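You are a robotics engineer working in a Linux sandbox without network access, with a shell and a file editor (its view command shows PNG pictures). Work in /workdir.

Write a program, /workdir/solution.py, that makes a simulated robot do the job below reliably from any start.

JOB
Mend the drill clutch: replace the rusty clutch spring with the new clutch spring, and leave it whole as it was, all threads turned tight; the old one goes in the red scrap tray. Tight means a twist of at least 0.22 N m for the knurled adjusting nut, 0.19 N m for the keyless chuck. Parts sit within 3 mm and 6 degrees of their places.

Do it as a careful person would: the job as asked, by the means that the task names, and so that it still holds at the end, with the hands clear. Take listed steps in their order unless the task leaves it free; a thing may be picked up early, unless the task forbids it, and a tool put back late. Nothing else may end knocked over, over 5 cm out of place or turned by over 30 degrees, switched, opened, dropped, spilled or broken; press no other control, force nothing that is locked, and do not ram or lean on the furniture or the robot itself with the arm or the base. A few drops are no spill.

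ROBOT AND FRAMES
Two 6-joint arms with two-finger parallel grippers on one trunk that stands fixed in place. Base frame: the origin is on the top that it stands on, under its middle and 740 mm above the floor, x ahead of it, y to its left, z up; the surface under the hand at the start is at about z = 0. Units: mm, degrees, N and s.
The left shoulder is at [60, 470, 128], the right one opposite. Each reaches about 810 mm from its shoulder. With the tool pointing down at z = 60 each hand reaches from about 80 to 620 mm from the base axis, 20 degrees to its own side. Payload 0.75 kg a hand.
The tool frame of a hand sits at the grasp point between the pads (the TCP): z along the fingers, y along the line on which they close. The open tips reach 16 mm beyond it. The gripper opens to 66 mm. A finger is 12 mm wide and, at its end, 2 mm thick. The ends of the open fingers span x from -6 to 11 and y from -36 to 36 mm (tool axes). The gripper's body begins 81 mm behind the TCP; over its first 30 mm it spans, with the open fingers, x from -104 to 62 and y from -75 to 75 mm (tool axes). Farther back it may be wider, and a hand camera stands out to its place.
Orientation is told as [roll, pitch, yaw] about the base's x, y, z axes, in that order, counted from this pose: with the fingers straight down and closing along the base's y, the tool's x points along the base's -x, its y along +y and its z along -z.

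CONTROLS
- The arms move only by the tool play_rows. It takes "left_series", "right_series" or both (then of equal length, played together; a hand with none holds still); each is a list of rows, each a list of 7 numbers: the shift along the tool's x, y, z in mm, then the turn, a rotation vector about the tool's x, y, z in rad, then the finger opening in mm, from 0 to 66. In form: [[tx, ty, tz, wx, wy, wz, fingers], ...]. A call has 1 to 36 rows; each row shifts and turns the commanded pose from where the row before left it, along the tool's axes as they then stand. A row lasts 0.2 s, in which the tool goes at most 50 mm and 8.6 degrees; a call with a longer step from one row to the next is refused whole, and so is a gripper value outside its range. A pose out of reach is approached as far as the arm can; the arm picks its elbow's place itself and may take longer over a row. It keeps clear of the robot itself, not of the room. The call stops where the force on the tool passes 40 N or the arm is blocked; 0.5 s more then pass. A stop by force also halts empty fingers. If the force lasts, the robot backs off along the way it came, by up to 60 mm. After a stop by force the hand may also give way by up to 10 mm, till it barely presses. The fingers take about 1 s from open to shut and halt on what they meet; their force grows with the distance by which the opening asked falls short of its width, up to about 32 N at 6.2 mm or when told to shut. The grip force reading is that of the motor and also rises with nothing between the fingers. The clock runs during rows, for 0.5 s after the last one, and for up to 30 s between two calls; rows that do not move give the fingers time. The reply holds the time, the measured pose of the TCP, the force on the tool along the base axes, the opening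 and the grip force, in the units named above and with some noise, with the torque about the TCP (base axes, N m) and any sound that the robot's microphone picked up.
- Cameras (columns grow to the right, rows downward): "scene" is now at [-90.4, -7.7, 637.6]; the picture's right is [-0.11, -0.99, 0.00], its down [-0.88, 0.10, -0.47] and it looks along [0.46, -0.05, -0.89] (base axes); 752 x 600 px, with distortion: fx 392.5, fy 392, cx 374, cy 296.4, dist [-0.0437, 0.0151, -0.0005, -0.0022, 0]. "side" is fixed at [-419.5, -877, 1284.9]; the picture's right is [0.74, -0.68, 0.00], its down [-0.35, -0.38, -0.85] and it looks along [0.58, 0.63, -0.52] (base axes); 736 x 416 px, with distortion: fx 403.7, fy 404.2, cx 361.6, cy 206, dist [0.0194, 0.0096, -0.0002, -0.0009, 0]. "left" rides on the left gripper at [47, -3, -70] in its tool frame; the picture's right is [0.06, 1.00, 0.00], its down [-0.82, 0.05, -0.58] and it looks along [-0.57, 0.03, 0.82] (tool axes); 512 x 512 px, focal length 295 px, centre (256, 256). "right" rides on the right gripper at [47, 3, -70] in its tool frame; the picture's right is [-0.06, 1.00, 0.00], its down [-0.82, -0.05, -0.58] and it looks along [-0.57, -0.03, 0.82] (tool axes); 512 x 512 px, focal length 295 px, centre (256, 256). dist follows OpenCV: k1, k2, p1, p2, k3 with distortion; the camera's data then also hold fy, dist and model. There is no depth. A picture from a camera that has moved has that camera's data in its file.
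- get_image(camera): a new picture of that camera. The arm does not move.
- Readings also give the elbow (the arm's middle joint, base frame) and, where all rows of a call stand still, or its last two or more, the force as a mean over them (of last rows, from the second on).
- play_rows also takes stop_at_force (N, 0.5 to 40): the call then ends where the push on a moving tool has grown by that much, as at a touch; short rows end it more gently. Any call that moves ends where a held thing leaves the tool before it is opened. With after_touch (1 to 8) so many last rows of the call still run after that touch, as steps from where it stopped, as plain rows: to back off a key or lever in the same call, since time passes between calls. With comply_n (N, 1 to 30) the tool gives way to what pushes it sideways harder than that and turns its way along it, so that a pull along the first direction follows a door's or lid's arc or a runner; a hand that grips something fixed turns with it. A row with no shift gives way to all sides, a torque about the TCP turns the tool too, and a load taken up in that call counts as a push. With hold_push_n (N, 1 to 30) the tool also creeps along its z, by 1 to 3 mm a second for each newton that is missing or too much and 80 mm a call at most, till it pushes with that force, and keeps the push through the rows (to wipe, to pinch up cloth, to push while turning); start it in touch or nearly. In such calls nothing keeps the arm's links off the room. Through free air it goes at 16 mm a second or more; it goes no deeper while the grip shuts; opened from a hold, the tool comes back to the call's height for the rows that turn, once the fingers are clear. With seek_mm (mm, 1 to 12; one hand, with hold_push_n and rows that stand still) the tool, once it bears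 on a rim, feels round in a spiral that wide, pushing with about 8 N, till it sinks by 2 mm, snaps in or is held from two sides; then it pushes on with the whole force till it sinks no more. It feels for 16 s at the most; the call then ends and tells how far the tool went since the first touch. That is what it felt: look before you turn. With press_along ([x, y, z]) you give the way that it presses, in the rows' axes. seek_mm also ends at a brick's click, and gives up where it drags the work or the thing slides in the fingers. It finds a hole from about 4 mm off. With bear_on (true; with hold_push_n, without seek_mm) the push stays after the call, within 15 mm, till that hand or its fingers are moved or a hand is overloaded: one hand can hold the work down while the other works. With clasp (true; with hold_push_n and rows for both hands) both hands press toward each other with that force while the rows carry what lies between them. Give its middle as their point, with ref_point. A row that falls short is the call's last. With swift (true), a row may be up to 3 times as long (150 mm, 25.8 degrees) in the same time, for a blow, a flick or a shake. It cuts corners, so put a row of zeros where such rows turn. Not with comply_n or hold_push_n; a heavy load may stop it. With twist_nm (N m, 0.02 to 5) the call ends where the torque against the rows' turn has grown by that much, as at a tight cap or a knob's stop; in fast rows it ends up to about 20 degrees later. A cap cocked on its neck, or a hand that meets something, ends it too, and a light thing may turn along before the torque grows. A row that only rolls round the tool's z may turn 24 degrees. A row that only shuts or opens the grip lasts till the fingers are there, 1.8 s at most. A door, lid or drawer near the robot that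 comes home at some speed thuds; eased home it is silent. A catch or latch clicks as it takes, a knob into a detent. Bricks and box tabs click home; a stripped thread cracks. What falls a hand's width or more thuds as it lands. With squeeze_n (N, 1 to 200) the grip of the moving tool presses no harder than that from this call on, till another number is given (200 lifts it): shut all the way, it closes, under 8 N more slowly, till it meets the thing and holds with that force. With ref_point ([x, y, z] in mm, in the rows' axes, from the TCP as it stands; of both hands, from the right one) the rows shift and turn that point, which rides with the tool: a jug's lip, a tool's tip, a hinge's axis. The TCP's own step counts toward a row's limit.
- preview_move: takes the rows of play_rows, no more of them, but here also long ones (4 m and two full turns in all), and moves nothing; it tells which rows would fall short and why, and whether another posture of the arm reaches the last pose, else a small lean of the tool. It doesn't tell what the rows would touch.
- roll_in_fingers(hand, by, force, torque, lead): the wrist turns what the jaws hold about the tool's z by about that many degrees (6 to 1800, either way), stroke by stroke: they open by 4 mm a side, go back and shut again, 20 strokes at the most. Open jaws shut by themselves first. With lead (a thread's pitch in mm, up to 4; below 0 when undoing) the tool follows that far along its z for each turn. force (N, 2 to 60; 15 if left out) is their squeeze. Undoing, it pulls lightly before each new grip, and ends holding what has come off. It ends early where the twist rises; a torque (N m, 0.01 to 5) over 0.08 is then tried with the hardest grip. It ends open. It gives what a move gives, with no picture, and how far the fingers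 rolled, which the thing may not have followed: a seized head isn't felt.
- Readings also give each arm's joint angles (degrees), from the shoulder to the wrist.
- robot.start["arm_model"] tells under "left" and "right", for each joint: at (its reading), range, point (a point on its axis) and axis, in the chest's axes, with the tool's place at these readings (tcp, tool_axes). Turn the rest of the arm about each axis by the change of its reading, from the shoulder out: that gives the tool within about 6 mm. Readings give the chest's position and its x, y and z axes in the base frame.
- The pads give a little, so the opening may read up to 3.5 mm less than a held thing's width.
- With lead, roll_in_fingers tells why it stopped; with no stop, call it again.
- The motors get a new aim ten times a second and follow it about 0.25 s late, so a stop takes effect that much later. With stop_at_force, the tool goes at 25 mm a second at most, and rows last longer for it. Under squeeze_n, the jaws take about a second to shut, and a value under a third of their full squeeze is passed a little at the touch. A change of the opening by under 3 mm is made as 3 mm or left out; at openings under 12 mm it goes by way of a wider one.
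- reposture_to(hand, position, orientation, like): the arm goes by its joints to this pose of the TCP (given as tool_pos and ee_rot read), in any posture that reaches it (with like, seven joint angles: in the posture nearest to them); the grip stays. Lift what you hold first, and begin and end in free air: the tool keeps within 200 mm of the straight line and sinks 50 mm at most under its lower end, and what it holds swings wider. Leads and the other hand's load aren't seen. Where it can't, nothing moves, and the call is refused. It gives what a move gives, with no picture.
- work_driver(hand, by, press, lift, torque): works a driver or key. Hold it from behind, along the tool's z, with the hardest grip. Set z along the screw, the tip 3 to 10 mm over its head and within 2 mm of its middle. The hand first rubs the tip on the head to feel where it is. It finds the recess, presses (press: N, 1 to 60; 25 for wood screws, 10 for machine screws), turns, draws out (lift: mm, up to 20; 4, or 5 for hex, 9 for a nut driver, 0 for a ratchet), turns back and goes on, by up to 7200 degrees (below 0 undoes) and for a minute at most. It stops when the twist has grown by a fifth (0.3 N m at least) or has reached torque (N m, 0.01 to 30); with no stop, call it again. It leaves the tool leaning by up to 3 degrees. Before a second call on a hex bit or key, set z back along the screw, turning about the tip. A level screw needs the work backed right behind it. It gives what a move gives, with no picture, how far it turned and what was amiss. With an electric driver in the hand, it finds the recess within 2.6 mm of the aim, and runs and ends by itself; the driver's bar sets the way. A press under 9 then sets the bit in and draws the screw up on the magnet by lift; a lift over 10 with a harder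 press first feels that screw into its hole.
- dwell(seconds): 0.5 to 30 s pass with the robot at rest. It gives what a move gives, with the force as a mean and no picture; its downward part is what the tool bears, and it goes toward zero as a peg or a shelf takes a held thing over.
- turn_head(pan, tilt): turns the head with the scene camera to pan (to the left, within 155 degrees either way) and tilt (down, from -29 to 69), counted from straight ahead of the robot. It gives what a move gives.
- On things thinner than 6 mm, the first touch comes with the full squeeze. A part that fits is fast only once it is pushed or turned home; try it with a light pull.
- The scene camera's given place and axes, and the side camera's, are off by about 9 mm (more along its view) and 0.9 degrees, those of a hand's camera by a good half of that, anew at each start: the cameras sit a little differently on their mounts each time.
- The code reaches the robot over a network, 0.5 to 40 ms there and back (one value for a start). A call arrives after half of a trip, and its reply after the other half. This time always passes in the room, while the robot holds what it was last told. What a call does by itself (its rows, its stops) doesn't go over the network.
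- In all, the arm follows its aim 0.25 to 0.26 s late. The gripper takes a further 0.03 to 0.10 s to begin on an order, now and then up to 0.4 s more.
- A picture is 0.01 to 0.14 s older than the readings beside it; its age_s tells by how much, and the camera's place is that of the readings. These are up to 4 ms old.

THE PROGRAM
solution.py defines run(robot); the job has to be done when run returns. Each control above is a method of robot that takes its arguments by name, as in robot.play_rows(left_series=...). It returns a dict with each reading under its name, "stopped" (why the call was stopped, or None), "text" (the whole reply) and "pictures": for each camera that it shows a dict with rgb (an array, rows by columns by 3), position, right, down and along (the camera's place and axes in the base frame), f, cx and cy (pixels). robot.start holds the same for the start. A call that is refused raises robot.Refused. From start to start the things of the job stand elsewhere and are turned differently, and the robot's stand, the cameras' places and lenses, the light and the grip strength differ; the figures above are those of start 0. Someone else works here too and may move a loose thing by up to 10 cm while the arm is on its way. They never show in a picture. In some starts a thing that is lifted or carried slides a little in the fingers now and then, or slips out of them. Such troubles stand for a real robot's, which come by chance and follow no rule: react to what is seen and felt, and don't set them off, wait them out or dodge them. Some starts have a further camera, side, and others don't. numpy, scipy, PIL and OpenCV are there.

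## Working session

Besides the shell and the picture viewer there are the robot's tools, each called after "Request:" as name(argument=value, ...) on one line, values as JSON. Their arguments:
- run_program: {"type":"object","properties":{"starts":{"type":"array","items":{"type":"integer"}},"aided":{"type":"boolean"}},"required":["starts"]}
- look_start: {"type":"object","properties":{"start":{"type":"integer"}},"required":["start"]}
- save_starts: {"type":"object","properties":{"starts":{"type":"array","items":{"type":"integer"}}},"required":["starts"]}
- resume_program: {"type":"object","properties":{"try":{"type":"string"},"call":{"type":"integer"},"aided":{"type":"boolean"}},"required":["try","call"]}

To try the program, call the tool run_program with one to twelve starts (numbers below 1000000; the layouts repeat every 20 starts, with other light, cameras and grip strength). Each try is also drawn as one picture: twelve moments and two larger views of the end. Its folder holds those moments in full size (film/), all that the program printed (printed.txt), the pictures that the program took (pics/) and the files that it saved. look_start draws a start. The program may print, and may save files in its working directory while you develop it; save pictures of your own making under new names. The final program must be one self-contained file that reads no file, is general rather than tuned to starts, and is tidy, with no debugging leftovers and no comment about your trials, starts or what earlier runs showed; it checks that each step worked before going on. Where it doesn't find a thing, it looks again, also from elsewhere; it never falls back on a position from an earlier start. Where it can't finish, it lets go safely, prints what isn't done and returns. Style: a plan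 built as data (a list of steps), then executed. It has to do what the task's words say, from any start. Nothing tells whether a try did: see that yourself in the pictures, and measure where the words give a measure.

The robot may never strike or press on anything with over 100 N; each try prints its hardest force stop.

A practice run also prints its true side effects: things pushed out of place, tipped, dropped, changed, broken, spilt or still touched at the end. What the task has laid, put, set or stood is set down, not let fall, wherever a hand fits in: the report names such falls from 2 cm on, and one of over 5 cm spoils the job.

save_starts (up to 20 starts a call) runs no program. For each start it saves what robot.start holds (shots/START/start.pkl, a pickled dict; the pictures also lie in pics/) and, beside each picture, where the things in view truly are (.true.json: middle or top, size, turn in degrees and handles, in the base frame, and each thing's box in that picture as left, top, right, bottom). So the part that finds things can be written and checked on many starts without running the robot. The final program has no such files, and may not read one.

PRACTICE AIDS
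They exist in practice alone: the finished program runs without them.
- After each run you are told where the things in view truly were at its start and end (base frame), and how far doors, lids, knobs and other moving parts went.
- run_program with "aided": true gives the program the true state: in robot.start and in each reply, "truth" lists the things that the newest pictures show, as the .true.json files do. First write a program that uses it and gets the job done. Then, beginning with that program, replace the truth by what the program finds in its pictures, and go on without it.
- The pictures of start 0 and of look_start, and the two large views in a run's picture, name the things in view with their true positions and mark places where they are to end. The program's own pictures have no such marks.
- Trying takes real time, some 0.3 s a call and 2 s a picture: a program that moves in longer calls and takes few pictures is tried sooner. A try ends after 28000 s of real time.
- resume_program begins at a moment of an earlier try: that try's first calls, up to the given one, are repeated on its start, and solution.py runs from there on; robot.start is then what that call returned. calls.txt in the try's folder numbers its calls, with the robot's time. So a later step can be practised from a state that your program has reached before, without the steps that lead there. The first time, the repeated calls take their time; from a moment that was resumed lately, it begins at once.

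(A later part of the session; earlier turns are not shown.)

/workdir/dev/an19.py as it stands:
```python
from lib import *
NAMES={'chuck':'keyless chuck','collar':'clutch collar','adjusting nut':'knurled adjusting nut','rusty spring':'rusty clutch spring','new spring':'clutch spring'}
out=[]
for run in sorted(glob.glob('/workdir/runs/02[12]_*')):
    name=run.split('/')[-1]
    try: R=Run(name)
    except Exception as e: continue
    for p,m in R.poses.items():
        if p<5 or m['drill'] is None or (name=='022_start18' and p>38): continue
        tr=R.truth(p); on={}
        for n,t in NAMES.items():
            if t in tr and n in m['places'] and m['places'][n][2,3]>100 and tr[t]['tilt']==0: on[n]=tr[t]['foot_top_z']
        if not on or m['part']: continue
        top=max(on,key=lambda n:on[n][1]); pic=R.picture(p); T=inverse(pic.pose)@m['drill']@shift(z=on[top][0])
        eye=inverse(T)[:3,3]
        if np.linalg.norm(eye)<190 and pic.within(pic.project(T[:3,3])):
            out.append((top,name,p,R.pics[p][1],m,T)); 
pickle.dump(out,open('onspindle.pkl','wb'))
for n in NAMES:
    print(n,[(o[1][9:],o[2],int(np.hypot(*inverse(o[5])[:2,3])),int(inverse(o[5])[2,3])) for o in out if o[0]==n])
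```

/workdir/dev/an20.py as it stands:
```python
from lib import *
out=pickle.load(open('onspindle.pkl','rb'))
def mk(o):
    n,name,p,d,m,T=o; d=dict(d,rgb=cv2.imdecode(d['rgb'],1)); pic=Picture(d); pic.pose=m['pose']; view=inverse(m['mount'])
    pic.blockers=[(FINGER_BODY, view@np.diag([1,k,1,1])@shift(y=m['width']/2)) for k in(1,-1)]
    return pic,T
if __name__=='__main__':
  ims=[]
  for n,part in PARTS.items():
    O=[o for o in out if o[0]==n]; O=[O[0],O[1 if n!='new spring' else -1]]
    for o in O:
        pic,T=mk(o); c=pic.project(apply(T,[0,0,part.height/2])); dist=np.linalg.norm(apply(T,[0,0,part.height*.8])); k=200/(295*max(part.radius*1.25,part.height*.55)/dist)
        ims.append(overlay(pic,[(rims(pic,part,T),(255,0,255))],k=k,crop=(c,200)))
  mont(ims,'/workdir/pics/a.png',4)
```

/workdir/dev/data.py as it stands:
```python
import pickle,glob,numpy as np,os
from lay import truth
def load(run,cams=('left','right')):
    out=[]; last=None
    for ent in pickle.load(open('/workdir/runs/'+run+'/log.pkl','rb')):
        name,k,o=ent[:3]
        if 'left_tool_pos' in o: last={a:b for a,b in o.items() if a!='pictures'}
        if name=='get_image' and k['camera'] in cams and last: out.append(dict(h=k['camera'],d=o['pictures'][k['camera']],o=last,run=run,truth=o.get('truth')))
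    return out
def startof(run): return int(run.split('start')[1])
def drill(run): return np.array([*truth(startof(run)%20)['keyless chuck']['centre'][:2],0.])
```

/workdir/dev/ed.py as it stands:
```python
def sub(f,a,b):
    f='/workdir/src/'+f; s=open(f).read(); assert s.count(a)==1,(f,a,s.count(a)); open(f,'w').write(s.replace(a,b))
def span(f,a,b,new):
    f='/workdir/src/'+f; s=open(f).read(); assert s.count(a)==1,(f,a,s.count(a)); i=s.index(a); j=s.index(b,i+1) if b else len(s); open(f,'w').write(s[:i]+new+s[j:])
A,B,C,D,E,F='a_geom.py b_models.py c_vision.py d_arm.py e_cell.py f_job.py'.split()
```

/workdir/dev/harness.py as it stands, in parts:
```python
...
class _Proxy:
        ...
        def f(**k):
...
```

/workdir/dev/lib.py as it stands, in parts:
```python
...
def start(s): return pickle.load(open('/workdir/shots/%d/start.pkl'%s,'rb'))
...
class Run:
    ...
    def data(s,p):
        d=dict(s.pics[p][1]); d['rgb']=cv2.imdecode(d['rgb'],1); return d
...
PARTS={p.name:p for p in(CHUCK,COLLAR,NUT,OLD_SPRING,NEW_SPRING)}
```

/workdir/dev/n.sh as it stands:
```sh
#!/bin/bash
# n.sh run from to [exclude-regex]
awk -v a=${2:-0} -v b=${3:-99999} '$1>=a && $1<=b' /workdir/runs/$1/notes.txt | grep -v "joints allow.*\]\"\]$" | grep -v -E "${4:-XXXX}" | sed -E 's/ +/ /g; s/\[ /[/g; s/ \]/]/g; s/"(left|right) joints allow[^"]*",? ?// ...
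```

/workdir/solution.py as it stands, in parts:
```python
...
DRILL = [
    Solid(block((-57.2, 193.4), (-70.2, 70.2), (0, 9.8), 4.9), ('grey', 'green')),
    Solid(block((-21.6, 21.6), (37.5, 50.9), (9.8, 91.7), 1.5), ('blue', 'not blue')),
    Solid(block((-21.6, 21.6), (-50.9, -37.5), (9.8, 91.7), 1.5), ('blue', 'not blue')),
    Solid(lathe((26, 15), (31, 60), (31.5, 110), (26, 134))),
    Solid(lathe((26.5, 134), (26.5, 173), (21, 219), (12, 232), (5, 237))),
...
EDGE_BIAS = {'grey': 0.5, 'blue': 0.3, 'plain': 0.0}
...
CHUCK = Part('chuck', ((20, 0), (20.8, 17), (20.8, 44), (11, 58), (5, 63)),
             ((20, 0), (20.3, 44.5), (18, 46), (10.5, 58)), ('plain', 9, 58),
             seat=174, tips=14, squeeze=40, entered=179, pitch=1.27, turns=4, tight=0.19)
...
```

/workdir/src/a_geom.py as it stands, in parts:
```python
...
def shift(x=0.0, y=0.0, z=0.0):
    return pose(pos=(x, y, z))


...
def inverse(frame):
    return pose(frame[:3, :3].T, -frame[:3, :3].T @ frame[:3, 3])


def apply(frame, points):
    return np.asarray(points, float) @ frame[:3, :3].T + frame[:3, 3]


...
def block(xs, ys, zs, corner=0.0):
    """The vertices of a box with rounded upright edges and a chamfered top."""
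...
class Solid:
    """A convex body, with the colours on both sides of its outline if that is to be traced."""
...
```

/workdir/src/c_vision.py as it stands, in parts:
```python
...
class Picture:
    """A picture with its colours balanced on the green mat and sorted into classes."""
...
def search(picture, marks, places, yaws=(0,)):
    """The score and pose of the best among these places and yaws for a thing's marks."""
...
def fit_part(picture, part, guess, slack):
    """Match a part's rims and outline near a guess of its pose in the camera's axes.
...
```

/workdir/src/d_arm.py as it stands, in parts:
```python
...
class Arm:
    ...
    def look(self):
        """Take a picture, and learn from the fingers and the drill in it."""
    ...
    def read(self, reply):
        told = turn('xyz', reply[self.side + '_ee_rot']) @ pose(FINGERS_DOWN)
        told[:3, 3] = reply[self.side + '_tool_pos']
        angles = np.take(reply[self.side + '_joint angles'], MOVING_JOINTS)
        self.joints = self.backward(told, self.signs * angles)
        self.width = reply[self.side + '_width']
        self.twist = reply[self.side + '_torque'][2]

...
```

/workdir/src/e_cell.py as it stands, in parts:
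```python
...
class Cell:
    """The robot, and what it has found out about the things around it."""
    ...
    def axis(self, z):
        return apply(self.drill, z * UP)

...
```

View /workdir/start0/pics/000_scene.png

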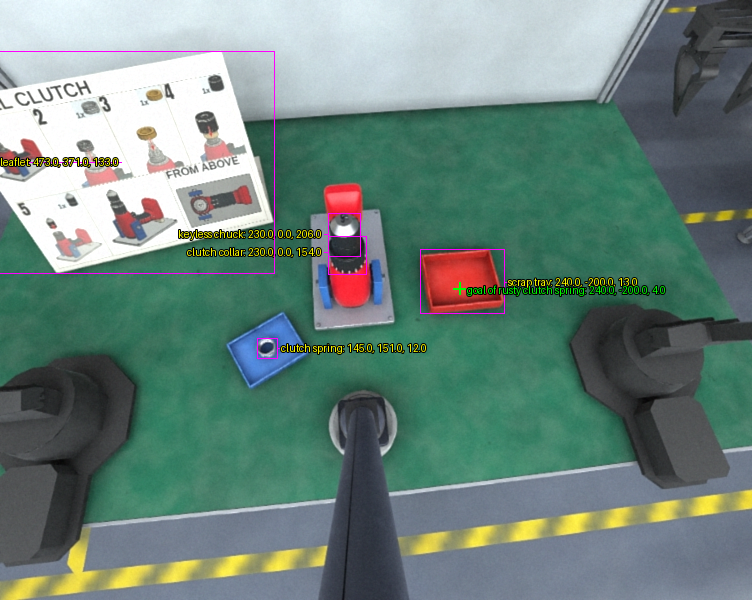

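```bash
cd /workdir; ls runs | tail -20; cat dev/lib.py dev/v.py dev/an24.py; W=150 dev/n.sh 022_start1 0 130 "TRUTH|finger fix|TEXT" | head -120
```

```text
019_start1
019_start13
019_start19
019_start2
019_start6
019_start7
020_start0
020_start1
020_start13
020_start2
020_start6
021_start0
021_start2
022_start0
022_start1
022_start13
022_start18
022_start6
022_start8
023_start1
import sys,pickle,glob,os,time
import numpy as np
np.set_printoptions(precision=2,suppress=True,linewidth=200)
for _f in sorted(glob.glob('/workdir/src/[a-f]_*.py')): exec(compile(open(_f).read(),_f,'exec'))
VERB=False
def note(*a):
    if VERB: print('   ',*[x for x in a if not callable(x)])
from mont import mont
from lay import truth
from data import load
def start(s): return pickle.load(open('/workdir/shots/%d/start.pkl'%s,'rb'))
class FakeCell:
    def __init__(s,st):
        class R: start=st
        s.robot=R; s.drill=None
    def picture(s,side): return Picture(s.data)
def overlay(pic,sets,k=1,rot=True,crop=None):
    im=cv2.resize((255*np.clip(pic.rgb[:,:,::-1]/255,0,1)**.75).astype(np.uint8),None,fx=k,fy=k,interpolation=cv2.INTER_CUBIC)
    for uv,col in sets:
        for p in uv: cv2.circle(im,tuple(int(v) for v in np.round((p+.5)*k-.5)),1,col,-1)
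    if crop is not None:
        c,r=crop; im=cv2.getRectSubPix(im,(2*r,2*r),tuple(float(v*k) for v in c))
    return cv2.rotate(im,cv2.ROTATE_180) if rot else im
def rims(pic,part,T):
    P=np.vstack([circle(r,z,48) for r,z in part.rims]); P=P[~part.body.hides(inverse(T)[:3,3],P,-.7)]
    return pic.project(apply(T,P))
class Run:
    def __init__(s,name):
        s.name=name; d=pickle.load(open('/workdir/runs/%s/log.pkl'%name,'rb')); s.start,s.log,s.show=d[:3]; s.poses=d[3] if len(d)>3 else {}; s.bare=d[4] if len(d)>4 else None
        s.pics=[(i,o['pictures'][k['camera']]) for i,(n,k,o) in enumerate(s.log) if n=='get_image']
    def data(s,p):
        d=dict(s.pics[p][1]); d['rgb']=cv2.imdecode(d['rgb'],1); return d
    def truth(s,p): return {t['name']:t for t in s.log[s.pics[p][0]][2].get('truth',[])}
    def picture(s,p):
        pic=Picture(s.data(p)); m=s.poses.get(p)
        if m:
            pic.pose=m['pose']; view=inverse(m['mount'])
            pic.blockers=[(FINGER_BODY, view@np.diag([1,k,1,1])@shift(y=m['width']/2)) for k in(1,-1)]
        return pic
PARTS={p.name:p for p in(CHUCK,COLLAR,NUT,OLD_SPRING,NEW_SPRING)}
from lib import *
# v.py cols run p p ... [run p ...]
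ims=[]
for a in sys.argv[2:]:
    if 'start' in a: R=Run(a); continue
    p=int(a); pic=R.picture(p)
    sets=[(rims(pic,PARTS[n],T),(255,0,255)) for q,n,T,_ in R.show if q==p][-1:]
    im=np.ascontiguousarray(overlay(pic,sets,rot=pic.distortion is None)); cv2.putText(im,R.name[:3]+'_'+R.name[9:]+':'+a,(5,18),0,.6,(0,255,255),2); ims.append(im)
mont(ims,'/workdir/pics/a.png',int(sys.argv[1]))
from an20 import *
import dataclasses
bias={'022_start0':-2.7,'022_start1':-.8,'022_start13':-.5,'022_start18':-2.3,'022_start6':-1.5,'022_start8':-1.5}
held=pickle.load(open('held.pkl','rb'))
def ev(part,**k):
    part=dataclasses.replace(part,**k); s=''
    for kind,S,slack in ('on',out,(2,2,8,0)),('held',held,(4,.6,6,4)):
        r=[]
        for o in S:
            if o[0]!=part.name: continue
            pic,T=mk(o); T=T@shift(z=bias[o[1]]); eye=inverse(T)[:3,3]
            if eye[2]>115: continue
            F=T@turn('z',bearing(-eye)); q,f=fit_part(pic,part,F,slack if kind=='on' else (4,2,6,4)); e=step_between(F,f); r.append([q,*e[:3],np.degrees(e[4])])
        r=np.array(r); s+=' %s n%d %s ± %s'%(kind,len(r),r.mean(0).round(2),r.std(0).round(1)[1:])
    print(part.name[:6],k.get('rims'),'\n    ',s,flush=True)
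if __name__=='__main__':
  if sys.argv[1]=='a':
    ev(CHUCK); ev(CHUCK,rims=((20,0),(19,45.5),(11,58)))
    ev(CHUCK,rims=((20,0),(20.5,45),(19,45.5),(11,58)))
    ev(CHUCK,rims=((20,0),(20.5,44.5),(19,45),(11,57.5)))
    ev(COLLAR); ev(COLLAR,rims=((26.3,0),(25.7,39.3),(8,39)))
    ev(NUT); ev(NUT,rims=((19.7,0),(19.4,12),(12.3,12)))
  else:
    for S in OLD_SPRING,NEW_SPRING:
        ev(S); ev(S,rims=((15.8,2),(15.8,14),(12.6,14))); ev(S,rims=((15.8,2),(15.6,13),(12.8,13))); ev(S,rims=((15.8,2),(12.8,2),(15.8,13.5),(12.8,13.5))); ev(S,rims=((15.8,2),(12.8,2),(15.8,14.5),(12.8,14.5)))
 0.0 c0 p-1 ===== find the drill and the trays
 0.0 c0 p-1 drill seen 0.86 [275. -100. 0.] 0.00
 0.0 c0 p-1 tray seen scrap tray 1.00 [310. -310.]
 0.0 c0 p-1 tray seen spares tray 1.00 [230. 90.]
 0.0 c0 p-1 ===== unscrew the chuck
 6.5 c2 p-1 move right 12 [169.9 -277.5 289.8] miss [-0.2 -1.1 -0.2] [0.1 0.3 -0.3 -0. 0.2 -0.1]
 6.5 c3 p0 drill 97 101 err [-21.7 13.9 1.6] 4.94deg
 8.8 c4 p0 move right 7 [56.9 -268.3 291.2] miss [-0.2 -1. 1.2] [-0.3 0.1 0.2 0.3 -0.3 0.]
 8.8 c5 p1 drill 68 69 err [-3.3 -2.1 -0.3] 0.51deg
 13.0 c6 p1 move right 17 [249.2 -396.7 290.5] miss [0. 0.1 0.5] [0.1 -0.2 0.2 -0.1 -0.3 0.1]
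 13.0 c7 p2 drill 63 66 err [-3.2 -1.1 -1.3] 0.12deg
 16.8 c8 p2 move right 15 [244.1 -192.9 290.6] miss [-1.5 1.2 0.6] [-0.4 -0.2 0.3 0.2 -0.4 0.3]
 16.8 c9 p3 drill 129 129 err [1.6 -0.5 -0.] 0.11deg
 16.8 c9 p3 tray scrap tray 0.84 [271. -297.] 177.00
 16.8 c9 p3 tray spares tray 0.96 [223. 94.] 17.00
 19.6 c10 p3 move right 10 [286.4 -137.2 288.8] miss [-1. 1.1 -1.2] [-0.2 -0.1 -0. -0.1 -0. 0.2]
 19.6 c11 p4 drill 131 137 err [1.3 1.1 0.1] 0.25deg
 19.6 c11 p4 tray scrap tray 0.90 [272.5 -298.5] -4.00
 19.6 c11 p4 tray spares tray 0.93 [221. 94.] 15.00
 20.7 c12 p4 fingers 61.60 62.00 [287.2 -136.5 289.]
 23.0 c13 p4 move right 9 [272. -96.8 251.4] miss [-0.5 -0.6 0.4] [-0. 0.1 -0.1 0. -0.1 0.1]
 23.0 c14 p5 drill 130 134 err [-0. 0.8 -0.1] 0.12deg
 25.1 c15 p5 move right 7 [272.2 -96.5 188.2] miss [-0.4 -0.3 0.2] [-0.1 0.1 -0.2 0.1 0.1 0.2]
 25.1 c16 p6 drill 141 142 err [0.2 0.5 -0.7] 0.16deg
 25.1 c16 p6 match chuck 0.46 [272. -97. 174.] [271. -98. 173.8]
 26.1 c17 p6 fingers 61.60 62.00 [272.1 -96.3 187.8]
 28.6 c18 p6 roll right -160.00 -159.70 [272. -96.5 187.9] [-0.1 -0.1 0.1 0. 0.1 -0.3] w 62.00 T 0.01
 29.4 c19 p6 move right 1 [271.6 -97.9 188.5] miss [-0.2 0.1 0.5] [-0. 0.1 -0.1 -0. 0.1 -0.2]
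 31.0 c20 p6 fingers 0 40.70 [271.7 -97.6 188.2]
 34.9 c21 p6 roll right 160.00 159.30 [271. -97.4 189.4] [-0. 0.1 -0.1 -0.1 0.1 0.7] w 40.70 T -0.05
 36.4 c22 p6 fingers 61.60 61.60 [271.1 -97.4 189.4]
 40.4 c23 p6 roll right -160.00 -159.60 [271.7 -97.8 190.3] [-0. 0.3 -0.2 0.1 0. -0.4] w 61.60 T 0.00
 42.0 c24 p6 fingers 0 40.90 [271.6 -97.7 190.3]
 45.9 c25 p6 roll right 160.00 159.40 [271.3 -97.3 191.4] [0. 0. 0.1 -0.1 -0.3 0.6] w 40.90 T -0.04
 47.0 c26 p6 fingers 61.60 61.80 [272.1 -97.6 191.4]
 51.0 c27 p6 roll right -160.00 -159.60 [272.1 -96.8 191.7] [-0. 0. 0.2 -0. -0.2 -0.4] w 61.80 T 0.01
 52.6 c28 p6 fingers 0 41.10 [272. -96.7 191.7]
 56.5 c29 p6 roll right 160.00 159.20 [272. -96.8 193.1] [0.1 0. 0.3 -0.1 -0.2 0.8] w 41.10 T -0.01
 57.6 c30 p6 fingers 61.60 61.20 [272.1 -97.9 192.8]
 61.5 c31 p6 roll right -160.00 -159.30 [272.1 -97.1 193.4] [0. 0.1 0.3 -0. -0.3 -0.7] w 61.20 T -0.02
 63.2 c32 p6 fingers 0 41.10 [271.9 -96.6 193.4]
 67.1 c33 p6 roll right 160.00 159.50 [272.1 -96.8 194.6] [0. 0.1 0.2 -0.1 -0.1 0.5] w 41.10 T -0.09
 68.2 c34 p6 fingers 61.60 61.20 [272.9 -97.2 194.4]
 72.2 c35 p6 roll right -160.00 -159.50 [272.6 -97. 194.5] [0. 0.1 0.3 0. -0.1 -0.5] w 61.20 T 0.03
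 72.9 c36 p6 move right 1 [272.4 -97.7 193.3] miss [0.6 0.3 0.8] [-0. -0.1 0.3 0.1 -0.2 0.1]
 74.3 c37 p6 fingers 0 40.70 [271.6 -97.8 192.6]
 78.2 c38 p6 roll right 160.00 159.70 [271.1 -97.2 193.5] [-0.1 0. 0.1 -0.1 0. 0.3] w 40.70 T -0.01
 79.6 c39 p6 move right 4 [270.8 -97.7 200.3] miss [-0.4 -0.6 -2.2] [-0. 0.1 -0.5 0.1 0.3 -0.1]
 80.5 c40 p6 move right 2 [271.9 -98.3 190.] miss [-0.1 -1.3 -5.] [0. 0. -1. 0.1 0.6 0.]
 80.5 c40 p6 ===== set the chuck aside
 80.5 c40 p6 best grip [130. -90. 14.] 0 34.90
 88.2 c41 p6 move right 32 [129.6 -93.2 43.7] miss [-0.4 -3.2 -1.3] [0. 0.1 -0.4 0. -0.1 -0.3]
 88.2 c42 p7 drill 31 31 err [-1. -0. 1.] 0.67deg
 88.2 c42 p7 hold chuck 0.54 [1.3 0.3 29.8] change [-0.5 0.3 0.7] -1.33
 90.1 c43 p7 move right 5 [129.6 -93. 4.7] miss [-0.4 -3. -3.3] [0. 0. -0.8 0. 0.6 -0.3]
 91.0 c44 p7 move right 2 [129.5 -93.8 0.] miss [-0.5 -3.8 1.] [0.1 0.4 -0.3 0. -0.6 -0.2]
 92.9 c46 p7 fingers 61.60 61.80 [130.3 -92.3 13.6]
 94.8 c47 p7 move right 7 [129.9 -94.3 95.9] miss [-0.4 -1.9 -0.7] [-0. 0.2 -0.4 0. 0. -0.6]
 94.8 c48 p8 drill 63 63 err [-1.8 -2.3 -4.] 1.79deg
 94.8 c48 p8 match chuck 0.51 [129.6 -93.8 0.] [130. -94.6 0.]
 94.8 c48 p8 ===== pull the collar off and set it aside
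 96.2 c49 p8 fingers 66.00 66.00 [130.1 -94.9 95.7]
 98.8 c50 p8 move right 10 [275.9 -96.3 196.3] miss [2.2 -1.8 -0.7] [0.4 -0.4 0.4 0. -0.6 -0.2]
 98.8 c51 p9 drill 140 143 err [-0.3 0.6 0.1] 0.13deg
 99.7 c52 p9 move right 1 [274.1 -95.1 196.8] miss [0.4 -0.6 -0.2] [0.1 0. -0.1 0.1 0. -0.2]
 101.5 c53 p9 move right 6 [273.8 -95.1 137.2] miss [0.1 -0.6 -2.8] [0.1 -0. -0.5 -0. 0.5 -0.5]
 101.5 c54 p10 drill 168 169 err [-0.1 -0.1 -0.3] 0.11deg
 101.5 c54 p10 match collar 0.57 [272. -97. 134.] [272. -96.6 133.6]
 102.5 c55 p10 move right 1 [273.8 -94.9 139.8] miss [0.1 -0.4 -0.2] [0. -0.1 0.1 0. -0.1 -0.5]
 104.2 c56 p10 fingers 0 51.90 [273.3 -94.6 140.1]
 106.5 c57 p10 move right 9 [271.9 -97.3 192.7] miss [-0.1 -0.3 -2.3] [-0. -0.1 -0.3 0. 0.2 -0.1]
 106.5 c57 p10 best grip [130. -250. 6.] 0 inf
 110.5 c58 p10 move right 14 [129.8 -251.8 42.8] miss [-0.2 -1.8 -2.2] [0.1 0. -0.5 0.1 0.5 -0.]
 110.5 c59 p11 drill 72 77 err [-1.4 -2.2 1.] 0.46deg
 110.5 c59 p11 hold collar 0.66 [2.3 0.1 22.8] change [0.4 0.1 -0.7] 0.00
 112.2 c60 p11 move right 4 [128.8 -253.5 6.8] miss [-1.2 -3.5 -1.2] [0.1 0.4 -0.8 -0. 0.3 -0.4]
 113.5 c61 p11 move right 4 [130. -251.7 -0.] miss [-0. -1.7 1.] [0.2 0.5 -0.3 -0. -0.2 -0.4]
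 115.2 c63 p11 fingers 66.00 66.00 [131.2 -249.7 6.7]
 116.7 c64 p11 move right 5 [130.4 -252.6 64.4] miss [-0.8 -2.9 -1.3] [0.2 0.2 -0.5 -0. -0. -0.5]
 116.7 c65 p12 drill 128 131 err [1. 0.4 -0.9] 0.25deg
 116.7 c65 p12 match collar 0.65 [130. -251.7 0.] [130.6 -251.4 -0.]
 116.7 c65 p12 ===== unscrew the adjusting nut
 117.9 c66 p12 fingers 59.60 59.80 [131.1 -251.9 64.1]
 121.1 c67 p12 move right 13 [273.2 -96.2 194.5] miss [0.7 -0. -2.5] [0.1 -0.4 0.1 0. -0.1 -0.2]
 121.1 c68 p13 drill 135 139 err [0.7 0.6 0.1] 0.08deg
 122.8 c69 p13 move right 5 [273.2 -96.3 156.7] miss [0.6 -0.1 -1.8] [0.1 -0.1 -0.3 0. 0.4 -0.2]
 122.8 c70 p14 drill 156 156 err [0. 0.2 -0.4] 0.11deg
 122.8 c70 p14 match adjusting nut 0.59 [272. -97. 156.] [271.8 -97. 155.4]
 123.8 c71 p14 move right 1 [271.7 -95.9 156.7] miss [-0.8 0.2 -1.8] [-0.1 -0.1 -0.2 0. 0.1 0.1]
 124.5 c72 p14 move right 1 [272.9 -95.5 159.] miss [0.3 0.6 0.5] [0. -0.1 0.3 -0.1 -0.1 -0.1]
 125.2 c73 p14 move right 1 [272.8 -96.9 158.1] miss [0.2 -0.7 -0.4] [0. 0.3 -0.5 0.1 0.4 0.]
 126.1 c74 p14 move right 1 [271.3 -96.2 156.1] miss [-1.2 -0.1 -2.4] [0. -0.2 -0.2 -0.3 0. -0.3]
 126.8 c75 p14 fingers 59.60 59.80 [271.4 -96.1 156.2]
 129.2 c76 p14 roll right -160.00 -159.40 [272.5 -96.6 156.4] [0. -0.4 0.1 0. 0. -0.6] w 59.80 T 0.03
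```

```bash
cd /workdir; grep -n "=====\|MISHAP" runs/022_start13/notes.txt | cut -c1-140 | head -20; W=170 dev/n.sh 022_start13 175 215 "finger fix" | head -50; cat dev/x1.py | head -60
```

```text
1:   0.0 c0   p-1  ===== find the drill and the trays
5:   0.0 c0   p-1  ===== unscrew the chuck
74:  84.4 c47  p6   ===== set the chuck aside
90: 101.0 c56  p8   ===== pull the collar off and set it aside
120: 126.5 c76  p12  ===== unscrew the adjusting nut
180: 216.1 c124 p14  ===== set the nut aside
185: 218.3 c125 p14  MISHAP the right arm was stopped: stopped in row 3 (right hand): the held thing left the tool; the commanded pose is no
208: 239.1 c138 p18  MISHAP the right arm was stopped: stopped in row 16 (right hand): the force on the tool passed its limit at 40 N (the r
219: 245.9 c143 p19  MISHAP the right arm was stopped: stopped in row 10 (right hand): the force on the tool passed its limit at 40 N (the r
230: 253.1 c148 p20  MISHAP the right arm was stopped: stopped in row 10 (right hand): the force on the tool passed its limit at 40 N (the r
 175.5 c105 p14 fingers 0 38.60 [260.7 -25.4 158.]
 179.4 c106 p14 TRUTH knurled adjusting nut [280.0, 0.0, 169.0] [163.0, 175.0] tilt 0 yaw 105.00
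 179.4 c106 p14 roll right 160.00 159.60 [259.6 -24.6 160.3] [-0.1 -0.2 -0.7 -0. 0.2 0.4] w 38.40 T 0.00
 180.6 c107 p14 fingers 59.60 59.60 [260.1 -23.1 160.4]
 184.5 c108 p14 roll right -160.00 -159.30 [261. -22.8 165.6] [0. 0.1 -0.1 -0.1 0.2 -0.7] w 59.60 T 0.01
 185.2 c109 p14 move right 1 [260.2 -24.9 164.3] miss [-0.8 -0.9 -1.3] [-0.1 0.2 -0.6 0.1 0.3 -0.2]
 186.3 c110 p14 fingers 0 38.80 [260.9 -25.7 165.2]
 190.2 c111 p14 TRUTH knurled adjusting nut [280.0, 0.0, 171.0] [165.0, 177.0] tilt 0 yaw 61.00
 190.2 c111 p14 roll right 160.00 160.00 [259.7 -24.2 166.8] [-0. 0.1 -0.2 -0.3 -0. 0.] w 38.40 T -0.03
 191.3 c112 p14 fingers 59.60 59.60 [260. -24.2 167.1]
 195.2 c113 p14 roll right -160.00 -159.40 [260.9 -23.5 169.9] [0. 0.3 -0. -0.1 -0. -0.6] w 59.60 T -0.02
 196.0 c114 p14 move right 1 [261.2 -24.7 165.8] miss [0.2 -0.7 -1.5] [-0. 0.1 -0.5 0.2 0.3 -0.]
 197.6 c115 p14 fingers 0 38.80 [260.9 -25.4 165.5]
 201.5 c116 p14 TRUTH knurled adjusting nut [280.0, 0.0, 173.0] [167.0, 179.0] tilt 0 yaw 19.00
 201.5 c116 p14 roll right 160.00 159.90 [259.5 -24.4 166.9] [-0.2 0.1 -0.5 0.1 0.2 0.1] w 38.60 T -0.05
 203.0 c117 p14 fingers 59.60 59.60 [258.9 -24.9 167.]
 207.0 c118 p14 roll right -160.00 -159.30 [259.7 -23.8 171.8] [-0.1 0.4 -0.2 -0.1 -0.1 -0.7] w 59.60 T -0.06
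 207.7 c119 p14 move right 1 [262.6 -24.5 165.1] miss [1.7 -0.5 -4.] [0.2 -0.4 -0.1 -0. 0.1 -0.3]
 208.4 c120 p14 move right 1 [260.6 -24.4 171.9] miss [-0.3 -0.4 2.7] [-0.1 0.5 -0.3 0.1 0.2 -0.1]
 209.5 c121 p14 fingers 0 38.80 [260.9 -25.3 171.9]
 213.4 c122 p14 TRUTH knurled adjusting nut [280.0, 0.0, 174.0] [168.0, 180.0] tilt 1 yaw -24.00
 213.4 c122 p14 roll right 160.00 160.10 [259.8 -23.8 172.8] [-0.1 0.3 -0.1 0. 0.1 -0.1] w 38.80 T 0.00
 214.8 c123 p14 TRUTH knurled adjusting nut [280.0, 0.0, 174.0] [168.0, 180.0] tilt 0 yaw -24.00
 214.8 c123 p14 move right 4 [259.3 -24.5 178.2] miss [-0.5 -0.7 -3.6] [-0. -0.3 -0.2 -0. -0.1 -0.1]

def _run(robot):
    cell=Cell(robot); arm=cell.arms[1]; cell.places={}
    np.set_printoptions(precision=2,suppress=True,linewidth=220,formatter={'float':lambda x:'%6.2f'%x})
    def rep(aim):
        tool=arm.forward(aim)[0]; angles=Rotation.from_matrix(tool[:3,:3]@FINGERS_DOWN).as_euler('xyz',degrees=True)
        r=cell.call('reposture_to',hand=arm.side,position=tool[:3,3].tolist(),orientation=angles.tolist(),like=np.insert(arm.signs*aim,2,0).tolist()); arm.aim=aim
    last=[arm.joints,0]
    def say(w):
        T=arm.forward(arm.joints)[0]; F=turn('z',-bearing(T[:3,3]-arm.shoulder))[:3,:3]
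        note('X',w.ljust(8),'dt %.1f'%(_ST['clock']-last[1]),'moved',np.clip(arm.joints-last[0],-9,9),'aim-q',arm.aim-arm.joints,'miss',F@(T-arm.forward(arm.goal)[0])[:3,3]); last[:]=arm.joints,_ST['clock']
    for radius in 520,390:
        at=lambda z,r=0,roll=0: arm.hand_pose(at_height(arm.shoulder,z)+[radius+r,0,0],roll)
        arm.move(at(300)); arm.move(at(190,0,-150)); say('there')
        for k in range(6): arm.roll_to(160*(-1)**k); say('roll')
        for k in range(6):
            arm.roll_to(160*(-1)**k); say('roll'); rep(arm.aim); say(' rep')
        for k in range(4):
            arm.goal=np.r_[arm.goal[:5],160*(-1)**k]; rep(np.r_[arm.aim[:5],160*(-1)**k]); say('rep roll')
        arm.move(at(200)); say('there')
        for way in 'rows','rep':
            for z,r in (196,0),(192,0),(188,0),(184,0),(188,0),(192,0),(192,-2),(192,0),(192,2),(188,0),(196,0),(200,0):
                arm.goal=arm.joints_for(at(z,r)); aim=arm.aim_for(arm.goal,arm.joints)
                if way=='rep': rep(aim)
                else: arm.send(arm.rows_to(aim))
                say('%s %d'%(way,z))
            arm.fingers(66); say('wait')
```

```bash
cd /workdir; W=200 dev/n.sh 022_start13 213 226 "finger fix" | head -30; python3 - <<'E'
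import pickle
d=pickle.load(open('/workdir/runs/022_start13/log.pkl','rb'))
for i in range(120,125):
    n,k,o=d[1][i]
    print(i+1,n,{a:(b if 'series' not in a else len(b)) for a,b in k.items()},o['clock'],o['right_width'],o['right_grip_force'],o['right_force'],o['right_tool_pos'])
E
```

```text
 213.4 c122 p14 TRUTH knurled adjusting nut [280.0, 0.0, 174.0] [168.0, 180.0] tilt 1 yaw -24.00
 213.4 c122 p14 roll right 160.00 160.10 [259.8 -23.8 172.8] [-0.1 0.3 -0.1 0. 0.1 -0.1] w 38.80 T 0.00
 214.8 c123 p14 TRUTH knurled adjusting nut [280.0, 0.0, 174.0] [168.0, 180.0] tilt 0 yaw -24.00
 214.8 c123 p14 move right 4 [259.3 -24.5 178.2] miss [-0.5 -0.7 -3.6] [-0. -0.3 -0.2 -0. -0.1 -0.1]
 216.1 c124 p14 TRUTH knurled adjusting nut [280.0, -1.0, 191.0] [185.0, 197.0] tilt 0 yaw -24.00
 216.1 c124 p14 move right 4 [259.9 -24.4 190.3] miss [-1.1 -1.4 -4.7] [-0. 0.4 -1.6 -0.1 0.6 -0.2]
 216.1 c124 p14 ===== set the nut aside
 216.1 c124 p14 best grip [310. -390. 2.5] 45 34.85
 218.3 c125 p14 TEXT ['heard: thud', 'stopped in row 3 (right hand): the held thing left the tool; the commanded pose is now the measured one']
 218.3 c125 p14 TRUTH knurled adjusting nut [464.0, -85.0, 15.0] [6.0, 25.0] tilt 172 yaw 13.00
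 218.3 c125 p14 move right 33 [286.6 -64.1 190.5] miss [-23.4 325.9 145.5] [0. 0. 0. 0. 0. 0.] stopped in row 3 (right hand): the held thing left the tool; the commanded pose is now the measured one
 218.3 c125 p14 MISHAP the right arm was stopped: stopped in row 3 (right hand): the held thing left the tool; the commanded pose is now the measured one
 219.8 c126 p14 TRUTH knurled adjusting nut [461.0, -84.0, 12.0] [-1.0, 25.0] tilt 162 yaw 12.00
 219.8 c126 p14 fingers 59.60 59.40 [286.1 -64.2 195.6]
 220.8 c127 p14 fingers 66.00 66.00 [286.3 -64.4 195.6]
 221.5 c128 p14 fingers 66.00 66.00 [286.3 -64.4 195.6]
121 play_rows {'right_series': 1, 'squeeze_n': 40} 209.5 38.8 30.1 [7.1, 13.9, 1.2] [281.5, -3.9, 190.4]
122 play_rows {'right_series': 17} 213.4 38.8 30.1 [-1.4, -3.6, 0.5] [280.4, -2.4, 191.3]
123 play_rows {'right_series': 4} 214.8 38.8 29.6 [-7.3, -15.9, -7.0] [280.0, -3.0, 196.7]
124 play_rows {'right_series': 4} 216.1 38.6 30.3 [-8.4, -16.7, -8.6] [279.6, -4.1, 213.6]
125 play_rows {'right_series': 33} 218.3 0.0 23.5 [-2.1, -3.9, -1.7] [306.0, -43.4, 213.5]
```

```bash
cd /workdir; python3 - <<'E'
import re
for r in '022_start0 022_start1 022_start6 022_start8 022_start18'.split():
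    cur=None; out={}
    for l in open('runs/%s/notes.txt'%r):
        if '=====' in l: cur=l.split('=====')[1].strip()
        elif cur and cur.startswith('screw') and ' roll ' in l:
            m=re.search(r'roll \w+ (\S+) (\S+) .* w (\S+) T (\S+)(.*)',l)
            if float(m[3])<50: out.setdefault(cur,[]).append(m[4].replace('0.','.')+('!' if m[5].strip() else ''))
    for k,v in out.items(): print(r,k,len(v),' '.join(v[:14]),'...',' '.join(v[14:][-22:]))
E
sed -n 1,60p runs/022_start1/printed.txt | cut -c1-250
```

```text
022_start0 screw the nut tight 25 .04 .03 .07 -.01 .04 .01 .02 .02 .04 .04 .03 .08 .02 .04 ... .04 .07 .17 .30 .20 .27 .31 .35 .39 .40 .50
022_start0 screw the chuck tight 156 .05 .01 -.06! .03 .08 .08 .06 .08 .06 .10 .03 .08 .06 .05 ... .10 .05 .02 .12 .07 .07 .04 .05 .07 .06 .10 .09 .09 .08 .13 .19 .28 .29 .32 .36 .36 .35
022_start1 screw the nut tight 27 .05 .02 .07 .05 .00 .03 .05 .05 .06 .04 .09 .08 .03 .02 ... .05 .04 .03 .08 .03 .06 .12 .28 .28 .34 .41 .43 .41
022_start1 screw the chuck tight 27 .03 .07 .07 .07 .10 .07 .09 .07 .04 .04 .05 .07 .07 .07 ... .10 .05 .12 .21 .15 .24 .28 .24 .32 .27 .36 .33 .39
022_start6 screw the nut tight 32 .04 .00 .10 .07 .05 .02 .08 .05 .07 .06 .09 .05 .05 .02 ... .05 .06 .03 .08 -.01 .03 .03 .04 .08 .04 .04 .09 .08 .23 .40 .39 .40 .47
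022_start6 screw the chuck tight 291 -.07! .08 .11 .09 .12 .11 .17 .09 .10 .09 .08 .01 .08 .08 ... .04 .06 .07 .09 .04 .07 .05 .10 .12 .12 .15 .17 .27 .26 .27 .28 .28 .30 .33 .38 .41 .42
022_start8 screw the nut tight 28 .02 .07 .06 .11 .08 .04 .10 .04 .06 .05 .04 .06 .05 .07 ... .07 .10 .10 .10 .10 .17 .23 .27 .25 .32 .34 .35 .39 .44
022_start8 screw the chuck tight 27 .07 .04 .02 .09 .09 .12 .10 .12 .12 .08 .06 .08 .09 .12 ... .18 .24 .31 .31 .27 .29 .30 .31 .26 .32 .38 .37 .34
022_start18 screw the nut tight 2872 .07 .01 .03 .02 .00 -.02 .02 -.04 .04 -.01 .03 .00 .03 .00 ... .05 .03 .07 .08 .00 .05 .05 .08 .04 .04 .07 .08 .09 .04 .07 .11 .09 .03 .04 .06 -.01 .07
The new spring is in, the drill is whole and tight, and the old spring is scrapped.
clock 543.4 calls 363 pics 61 cpu 28
```

```bash
cd /workdir/dev; cat an20.py | head -30; cat an23.py | head -40; python3 - <<'E'
import pickle
s=pickle.load(open('/workdir/shots/0/start.pkl','rb'))
print(s['arm_model']['right']['range'])
E
```

```text
from lib import *
out=pickle.load(open('onspindle.pkl','rb'))
def mk(o):
    n,name,p,d,m,T=o; d=dict(d,rgb=cv2.imdecode(d['rgb'],1)); pic=Picture(d); pic.pose=m['pose']; view=inverse(m['mount'])
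    pic.blockers=[(FINGER_BODY, view@np.diag([1,k,1,1])@shift(y=m['width']/2)) for k in(1,-1)]
    return pic,T
if __name__=='__main__':
  ims=[]
  for n,part in PARTS.items():
    O=[o for o in out if o[0]==n]; O=[O[0],O[1 if n!='new spring' else -1]]
    for o in O:
        pic,T=mk(o); c=pic.project(apply(T,[0,0,part.height/2])); dist=np.linalg.norm(apply(T,[0,0,part.height*.8])); k=200/(295*max(part.radius*1.25,part.height*.55)/dist)
        ims.append(overlay(pic,[(rims(pic,part,T),(255,0,255))],k=k,crop=(c,200)))
  mont(ims,'/workdir/pics/a.png',4)
from an20 import *
from an19 import NAMES
bias={'022_start0':-2.7,'022_start1':-.8,'022_start13':-.5,'022_start18':-2.3,'022_start6':-1.5,'022_start8':-1.5}
held=[]
for name in bias:
    R=Run(name); d0=R.truth(0).get('keyless chuck') or [t for t in R.start['truth'] if t['name']=='keyless chuck'][0]; c=np.array(d0['centre'])*[1,1,0]
    for p,m in R.poses.items():
        if m['part'] and NAMES[m['part']] in R.truth(p):
            t=R.truth(p)[NAMES[m['part']]]; x=np.array(t['centre'])-c
            if np.hypot(*x[:2])<12 and t['tilt']<=2:
                h={'chuck':63.4,'collar':39,'adjusting nut':12}.get(m['part'],16)
                held.append((m['part'],name,p,R.pics[p][1],m,inverse(m['pose'])@m['drill']@shift(x[0],x[1],x[2]-h/2)))
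pickle.dump(held,open('held.pkl','wb'))
[[-175.0, 175.0], [-104.0, 70.0], [0.0, 0.0], [2.0, 178.0], [-175.0, 175.0], [-105.0, 126.0], [-175.0, 175.0]]
```

```bash
cd /workdir/dev; cat replay.py; cat an22.py | head -40; cat an21.py | head -40
```

```text
from lib import *
import lib
class Replay:
    class Refused(Exception): pass
    def __init__(s,R,upto): s.R=R; s.start=R.start; s.i=0; s.upto=upto
    def __getattr__(s,name):
        def f(**k):
            if s.i>=s.upto: raise SystemExit
            n,kk,o=s.R.log[s.i]; s.i+=1
            if n!=name: print('diverged',s.i,n,name); raise SystemExit
            if 'pictures' in o: o=dict(o,pictures={c:dict(d,rgb=cv2.imdecode(d['rgb'],1)) for c,d in o['pictures'].items()})
            return o
        return f
if __name__=='__main__':
    lib.VERB=True
    run(Replay(Run(sys.argv[1]),int(sys.argv[2])))
from an20 import *
import lib
# per-run height bias from the nut, then (r, z) edge maps
bias={}
for o in out:
    if o[0]=='adjusting nut':
        pic,T=mk(o); q,f=fit_part(pic,NUT,T,(3,3,6,0)); bias.setdefault(o[1],[]).append((inverse(T)@f)[:3,3]*[0,0,1])
bias={k:np.mean(v,0) for k,v in bias.items()}; print(bias)
ims=[]
for n,part in PARTS.items():
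    rs=np.arange(4,part.radius+2,.2); zs=np.arange(-3,part.height+3,.3); M=np.zeros((len(zs),len(rs))); C=np.zeros_like(M)
    for o in out:
        if o[0]!=n: continue
        pic,T=mk(o); T=T@shift(*(bias[o[1]]+[0,0,.2])); eye=inverse(T)[:3,3]; ten=pic.edge_tensor(.9)
        for i,z in enumerate(zs):
            P=np.vstack([circle(r,z,48) for r in rs]); Q=apply(T,P); N=pic.normals(Q,np.cross(UP,P)@T[:3,:3].T); nx,ny=N.T
            e=pic.sample(ten,pic.project(Q)[None])[0]
            s=np.maximum(np.sqrt(np.abs((e*np.c_[nx*nx,2*nx*ny,ny*ny]).sum(1)))-np.sqrt(np.abs((e*np.c_[ny*ny,-2*nx*ny,nx*nx]).sum(1))),0); s=s/(s+.4)
            ok=~part.body.hides(eye,P,-2.0)&pic.unblocked(Q)
            M[i]+=(s*ok).reshape(-1,48).sum(1); C[i]+=ok.reshape(-1,48).sum(1)
    M=M/(C+60)
    from scipy.ndimage import maximum_filter
    pk=np.argwhere((M==maximum_filter(M,7))&(M>.4)); print(n,sorted([(round(float(M[i,j]),2),round(float(rs[j]),1),round(float(zs[i]),1)) for i,j in pk],reverse=True)[:9])
from an20 import *
for n,part in PARTS.items():
    for lo,hi in (0,110),(110,200):
        r=[]
        for o in out:
            if o[0]!=n: continue
            pic,T=mk(o); eye=inverse(T)[:3,3]
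            if not lo<eye[2]<hi: continue
            F=T@turn('z',bearing(-eye))
            q,f=fit_part(pic,part,F,(3,3,6,0)); r.append([q,*(inverse(F)@f)[:3,3]])
        if r: r=np.array(r); print(n,lo,len(r),r.mean(0),r.std(0), r[:,3].round(1))
```

```bash
cd /workdir/dev; cp -r ../src ../src_v22; cat > an25.py <<'E'
from lib import *
import lib
# recalibrate from the stored pictures with other edge biases, and see the height of the nut and collar on the spindle
def recal(name):
    R=Run(name)
    class Rob:
        start=R.start
        Refused=Exception
    cell=Cell(Rob); cell.drill=R.poses[0]['drill']; res=[]
    for p in range(16):
        m=R.poses.get(p)
        if not m or m['side']!=R.poses[0]['side']: continue
        arm=[a for a in cell.arms if a.side==m['side']][0]
        i=R.pics[p][0]-1
        while R.log[i][0]=='get_image': i-=1
        arm.read(R.log[i][2]); arm.part=PARTS.get(m['part']); arm.hold=m['hold']
        cell.picture=lambda side: Picture(R.data(p))
        pic=arm.look()
        for q,n,T,_ in R.show:
            if q==p and not m['part'] and apply(m['pose'],T[:3,3])[2]>100:
                part=PARTS[n]; qq,f=fit_part(pic,part,inverse(pic.pose)@shift(*cell.axis(part.seat)),(2,2,6,0)); res.append((n[:6],apply(pic.pose,f[:3,3])-cell.axis(part.seat)))
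    return res
for gb in map(float,sys.argv[1:]):
    EDGE_BIAS['grey']=gb; allr={}
    for name in '022_start0 022_start1 022_start13 022_start18 022_start6 022_start8'.split():
        for n,e in recal(name): allr.setdefault(n,[]).append(e)
    for n,v in allr.items(): v=np.array(v); print(gb,n,v.mean(0),v.std(0),v[:,2].round(1),flush=True)
E
python3 - <<'E'
import sys; sys.path.insert(0,'/workdir/dev')
from ed import *
sub(B,"((20, 0), (20.3, 44.5), (18, 46), (10.5, 58))","((20, 0), (19, 45.5), (11, 58))")
E
(python3 an25.py 0.5 & python3 an25.py 0.1; wait) 2>&1 | sort
```

```text
0.1 adjust [-0.05  0.06 -2.21] [0.07 0.11 0.64] [-3.  -1.4 -1.5 -2.8 -2.4]
0.1 chuck [-0.07 -0.05 -2.65] [0.22 0.31 0.79] [-4.1 -1.9 -1.8 -3.1 -2.3 -2.7]
0.1 collar [ 0.06  0.05 -1.87] [0.15 0.18 0.54] [-2.7 -1.4 -1.1 -2.1 -2. ]
0.5 adjust [-0.17  0.09 -1.41] [0.09 0.14 0.68] [-2.2 -0.6 -0.6 -2.1 -1.6]
0.5 chuck [-0.11 -0.08 -1.35] [0.16 0.25 0.8 ] [-2.7 -0.5 -0.4 -1.9 -1.2 -1.5]
0.5 collar [ 0.03  0.01 -1.09] [0.21 0.47 0.77] [-2.  -0.4 -0.1 -1.8 -1.2]
```

```bash
cd /workdir/dev; python3 - <<'E'
s=open('an25.py').read()
s=s.replace("for gb in map(float,sys.argv[1:]):\n    EDGE_BIAS['grey']=gb; allr={}","for gb in sys.argv[1:]:\n    g,b,d=map(float,gb.split(',')); EDGE_BIAS['grey']=g; EDGE_BIAS['blue']=b; DRILL[0]=Solid(block((-57.2-d, 193.4+d), (-70.2-d, 70.2+d), (0, 9.8), 4.9), ('grey', 'green')); allr={}")
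open('an25.py','w').write(s)
E
(python3 an25.py 1.0,0.3,0 0.5,0.8,0 & python3 an25.py 0.5,0.3,0.5 0.7,0.5,0.2; wait) 2>&1 | sort
```

```text
0.5,0.3,0.5 adjust [-0.23  0.22 -0.23] [0.36 0.5  0.61] [-1.2  0.3  0.5 -0.6 -0.2]
0.5,0.3,0.5 chuck [-0.03  0.14  0.24] [0.32 0.3  0.83] [-1.2  1.1  1.1 -0.3  0.7  0. ]
0.5,0.3,0.5 collar [-0.08  0.17  0.25] [0.58 0.84 0.74] [-0.8  1.   1.1 -0.3  0.3]
0.5,0.8,0 adjust [ 0.04  0.06 -1.11] [0.14 0.18 0.73] [-2.  -0.3 -0.3 -1.8 -1.1]
0.5,0.8,0 chuck [ 0.21 -0.03 -1.26] [0.23 0.16 0.8 ] [-2.6 -0.3 -0.4 -1.9 -1.2 -1.2]
0.5,0.8,0 collar [ 0.19  0.06 -0.73] [0.16 0.17 0.42] [-1.2 -0.2 -0.3 -1.1 -0.8]
0.7,0.5,0.2 adjust [-0.14  0.14 -0.51] [0.21 0.33 0.8 ] [-1.6  0.4  0.5 -1.1 -0.7]
0.7,0.5,0.2 chuck [0.05 0.01 0.07] [0.16 0.19 0.78] [-1.1  1.1  0.8 -0.7  0.3  0. ]
0.7,0.5,0.2 collar [0.   0.16 0.04] [0.29 0.55 0.64] [-0.9  0.7  0.8 -0.4  0. ]
1.0,0.3,0 adjust [-0.31  0.06 -0.29] [0.26 0.3  0.64] [-1.   0.3  0.5 -1.1 -0.2]
1.0,0.3,0 chuck [-0.15 -0.1   0.16] [0.38 0.23 0.77] [-1.1  1.1  1.1 -0.4  0.3 -0. ]
1.0,0.3,0 collar [-0.04  0.07 -0.05] [0.5  0.59 0.7 ] [-1.2  0.7  0.7 -0.4 -0. ]
```

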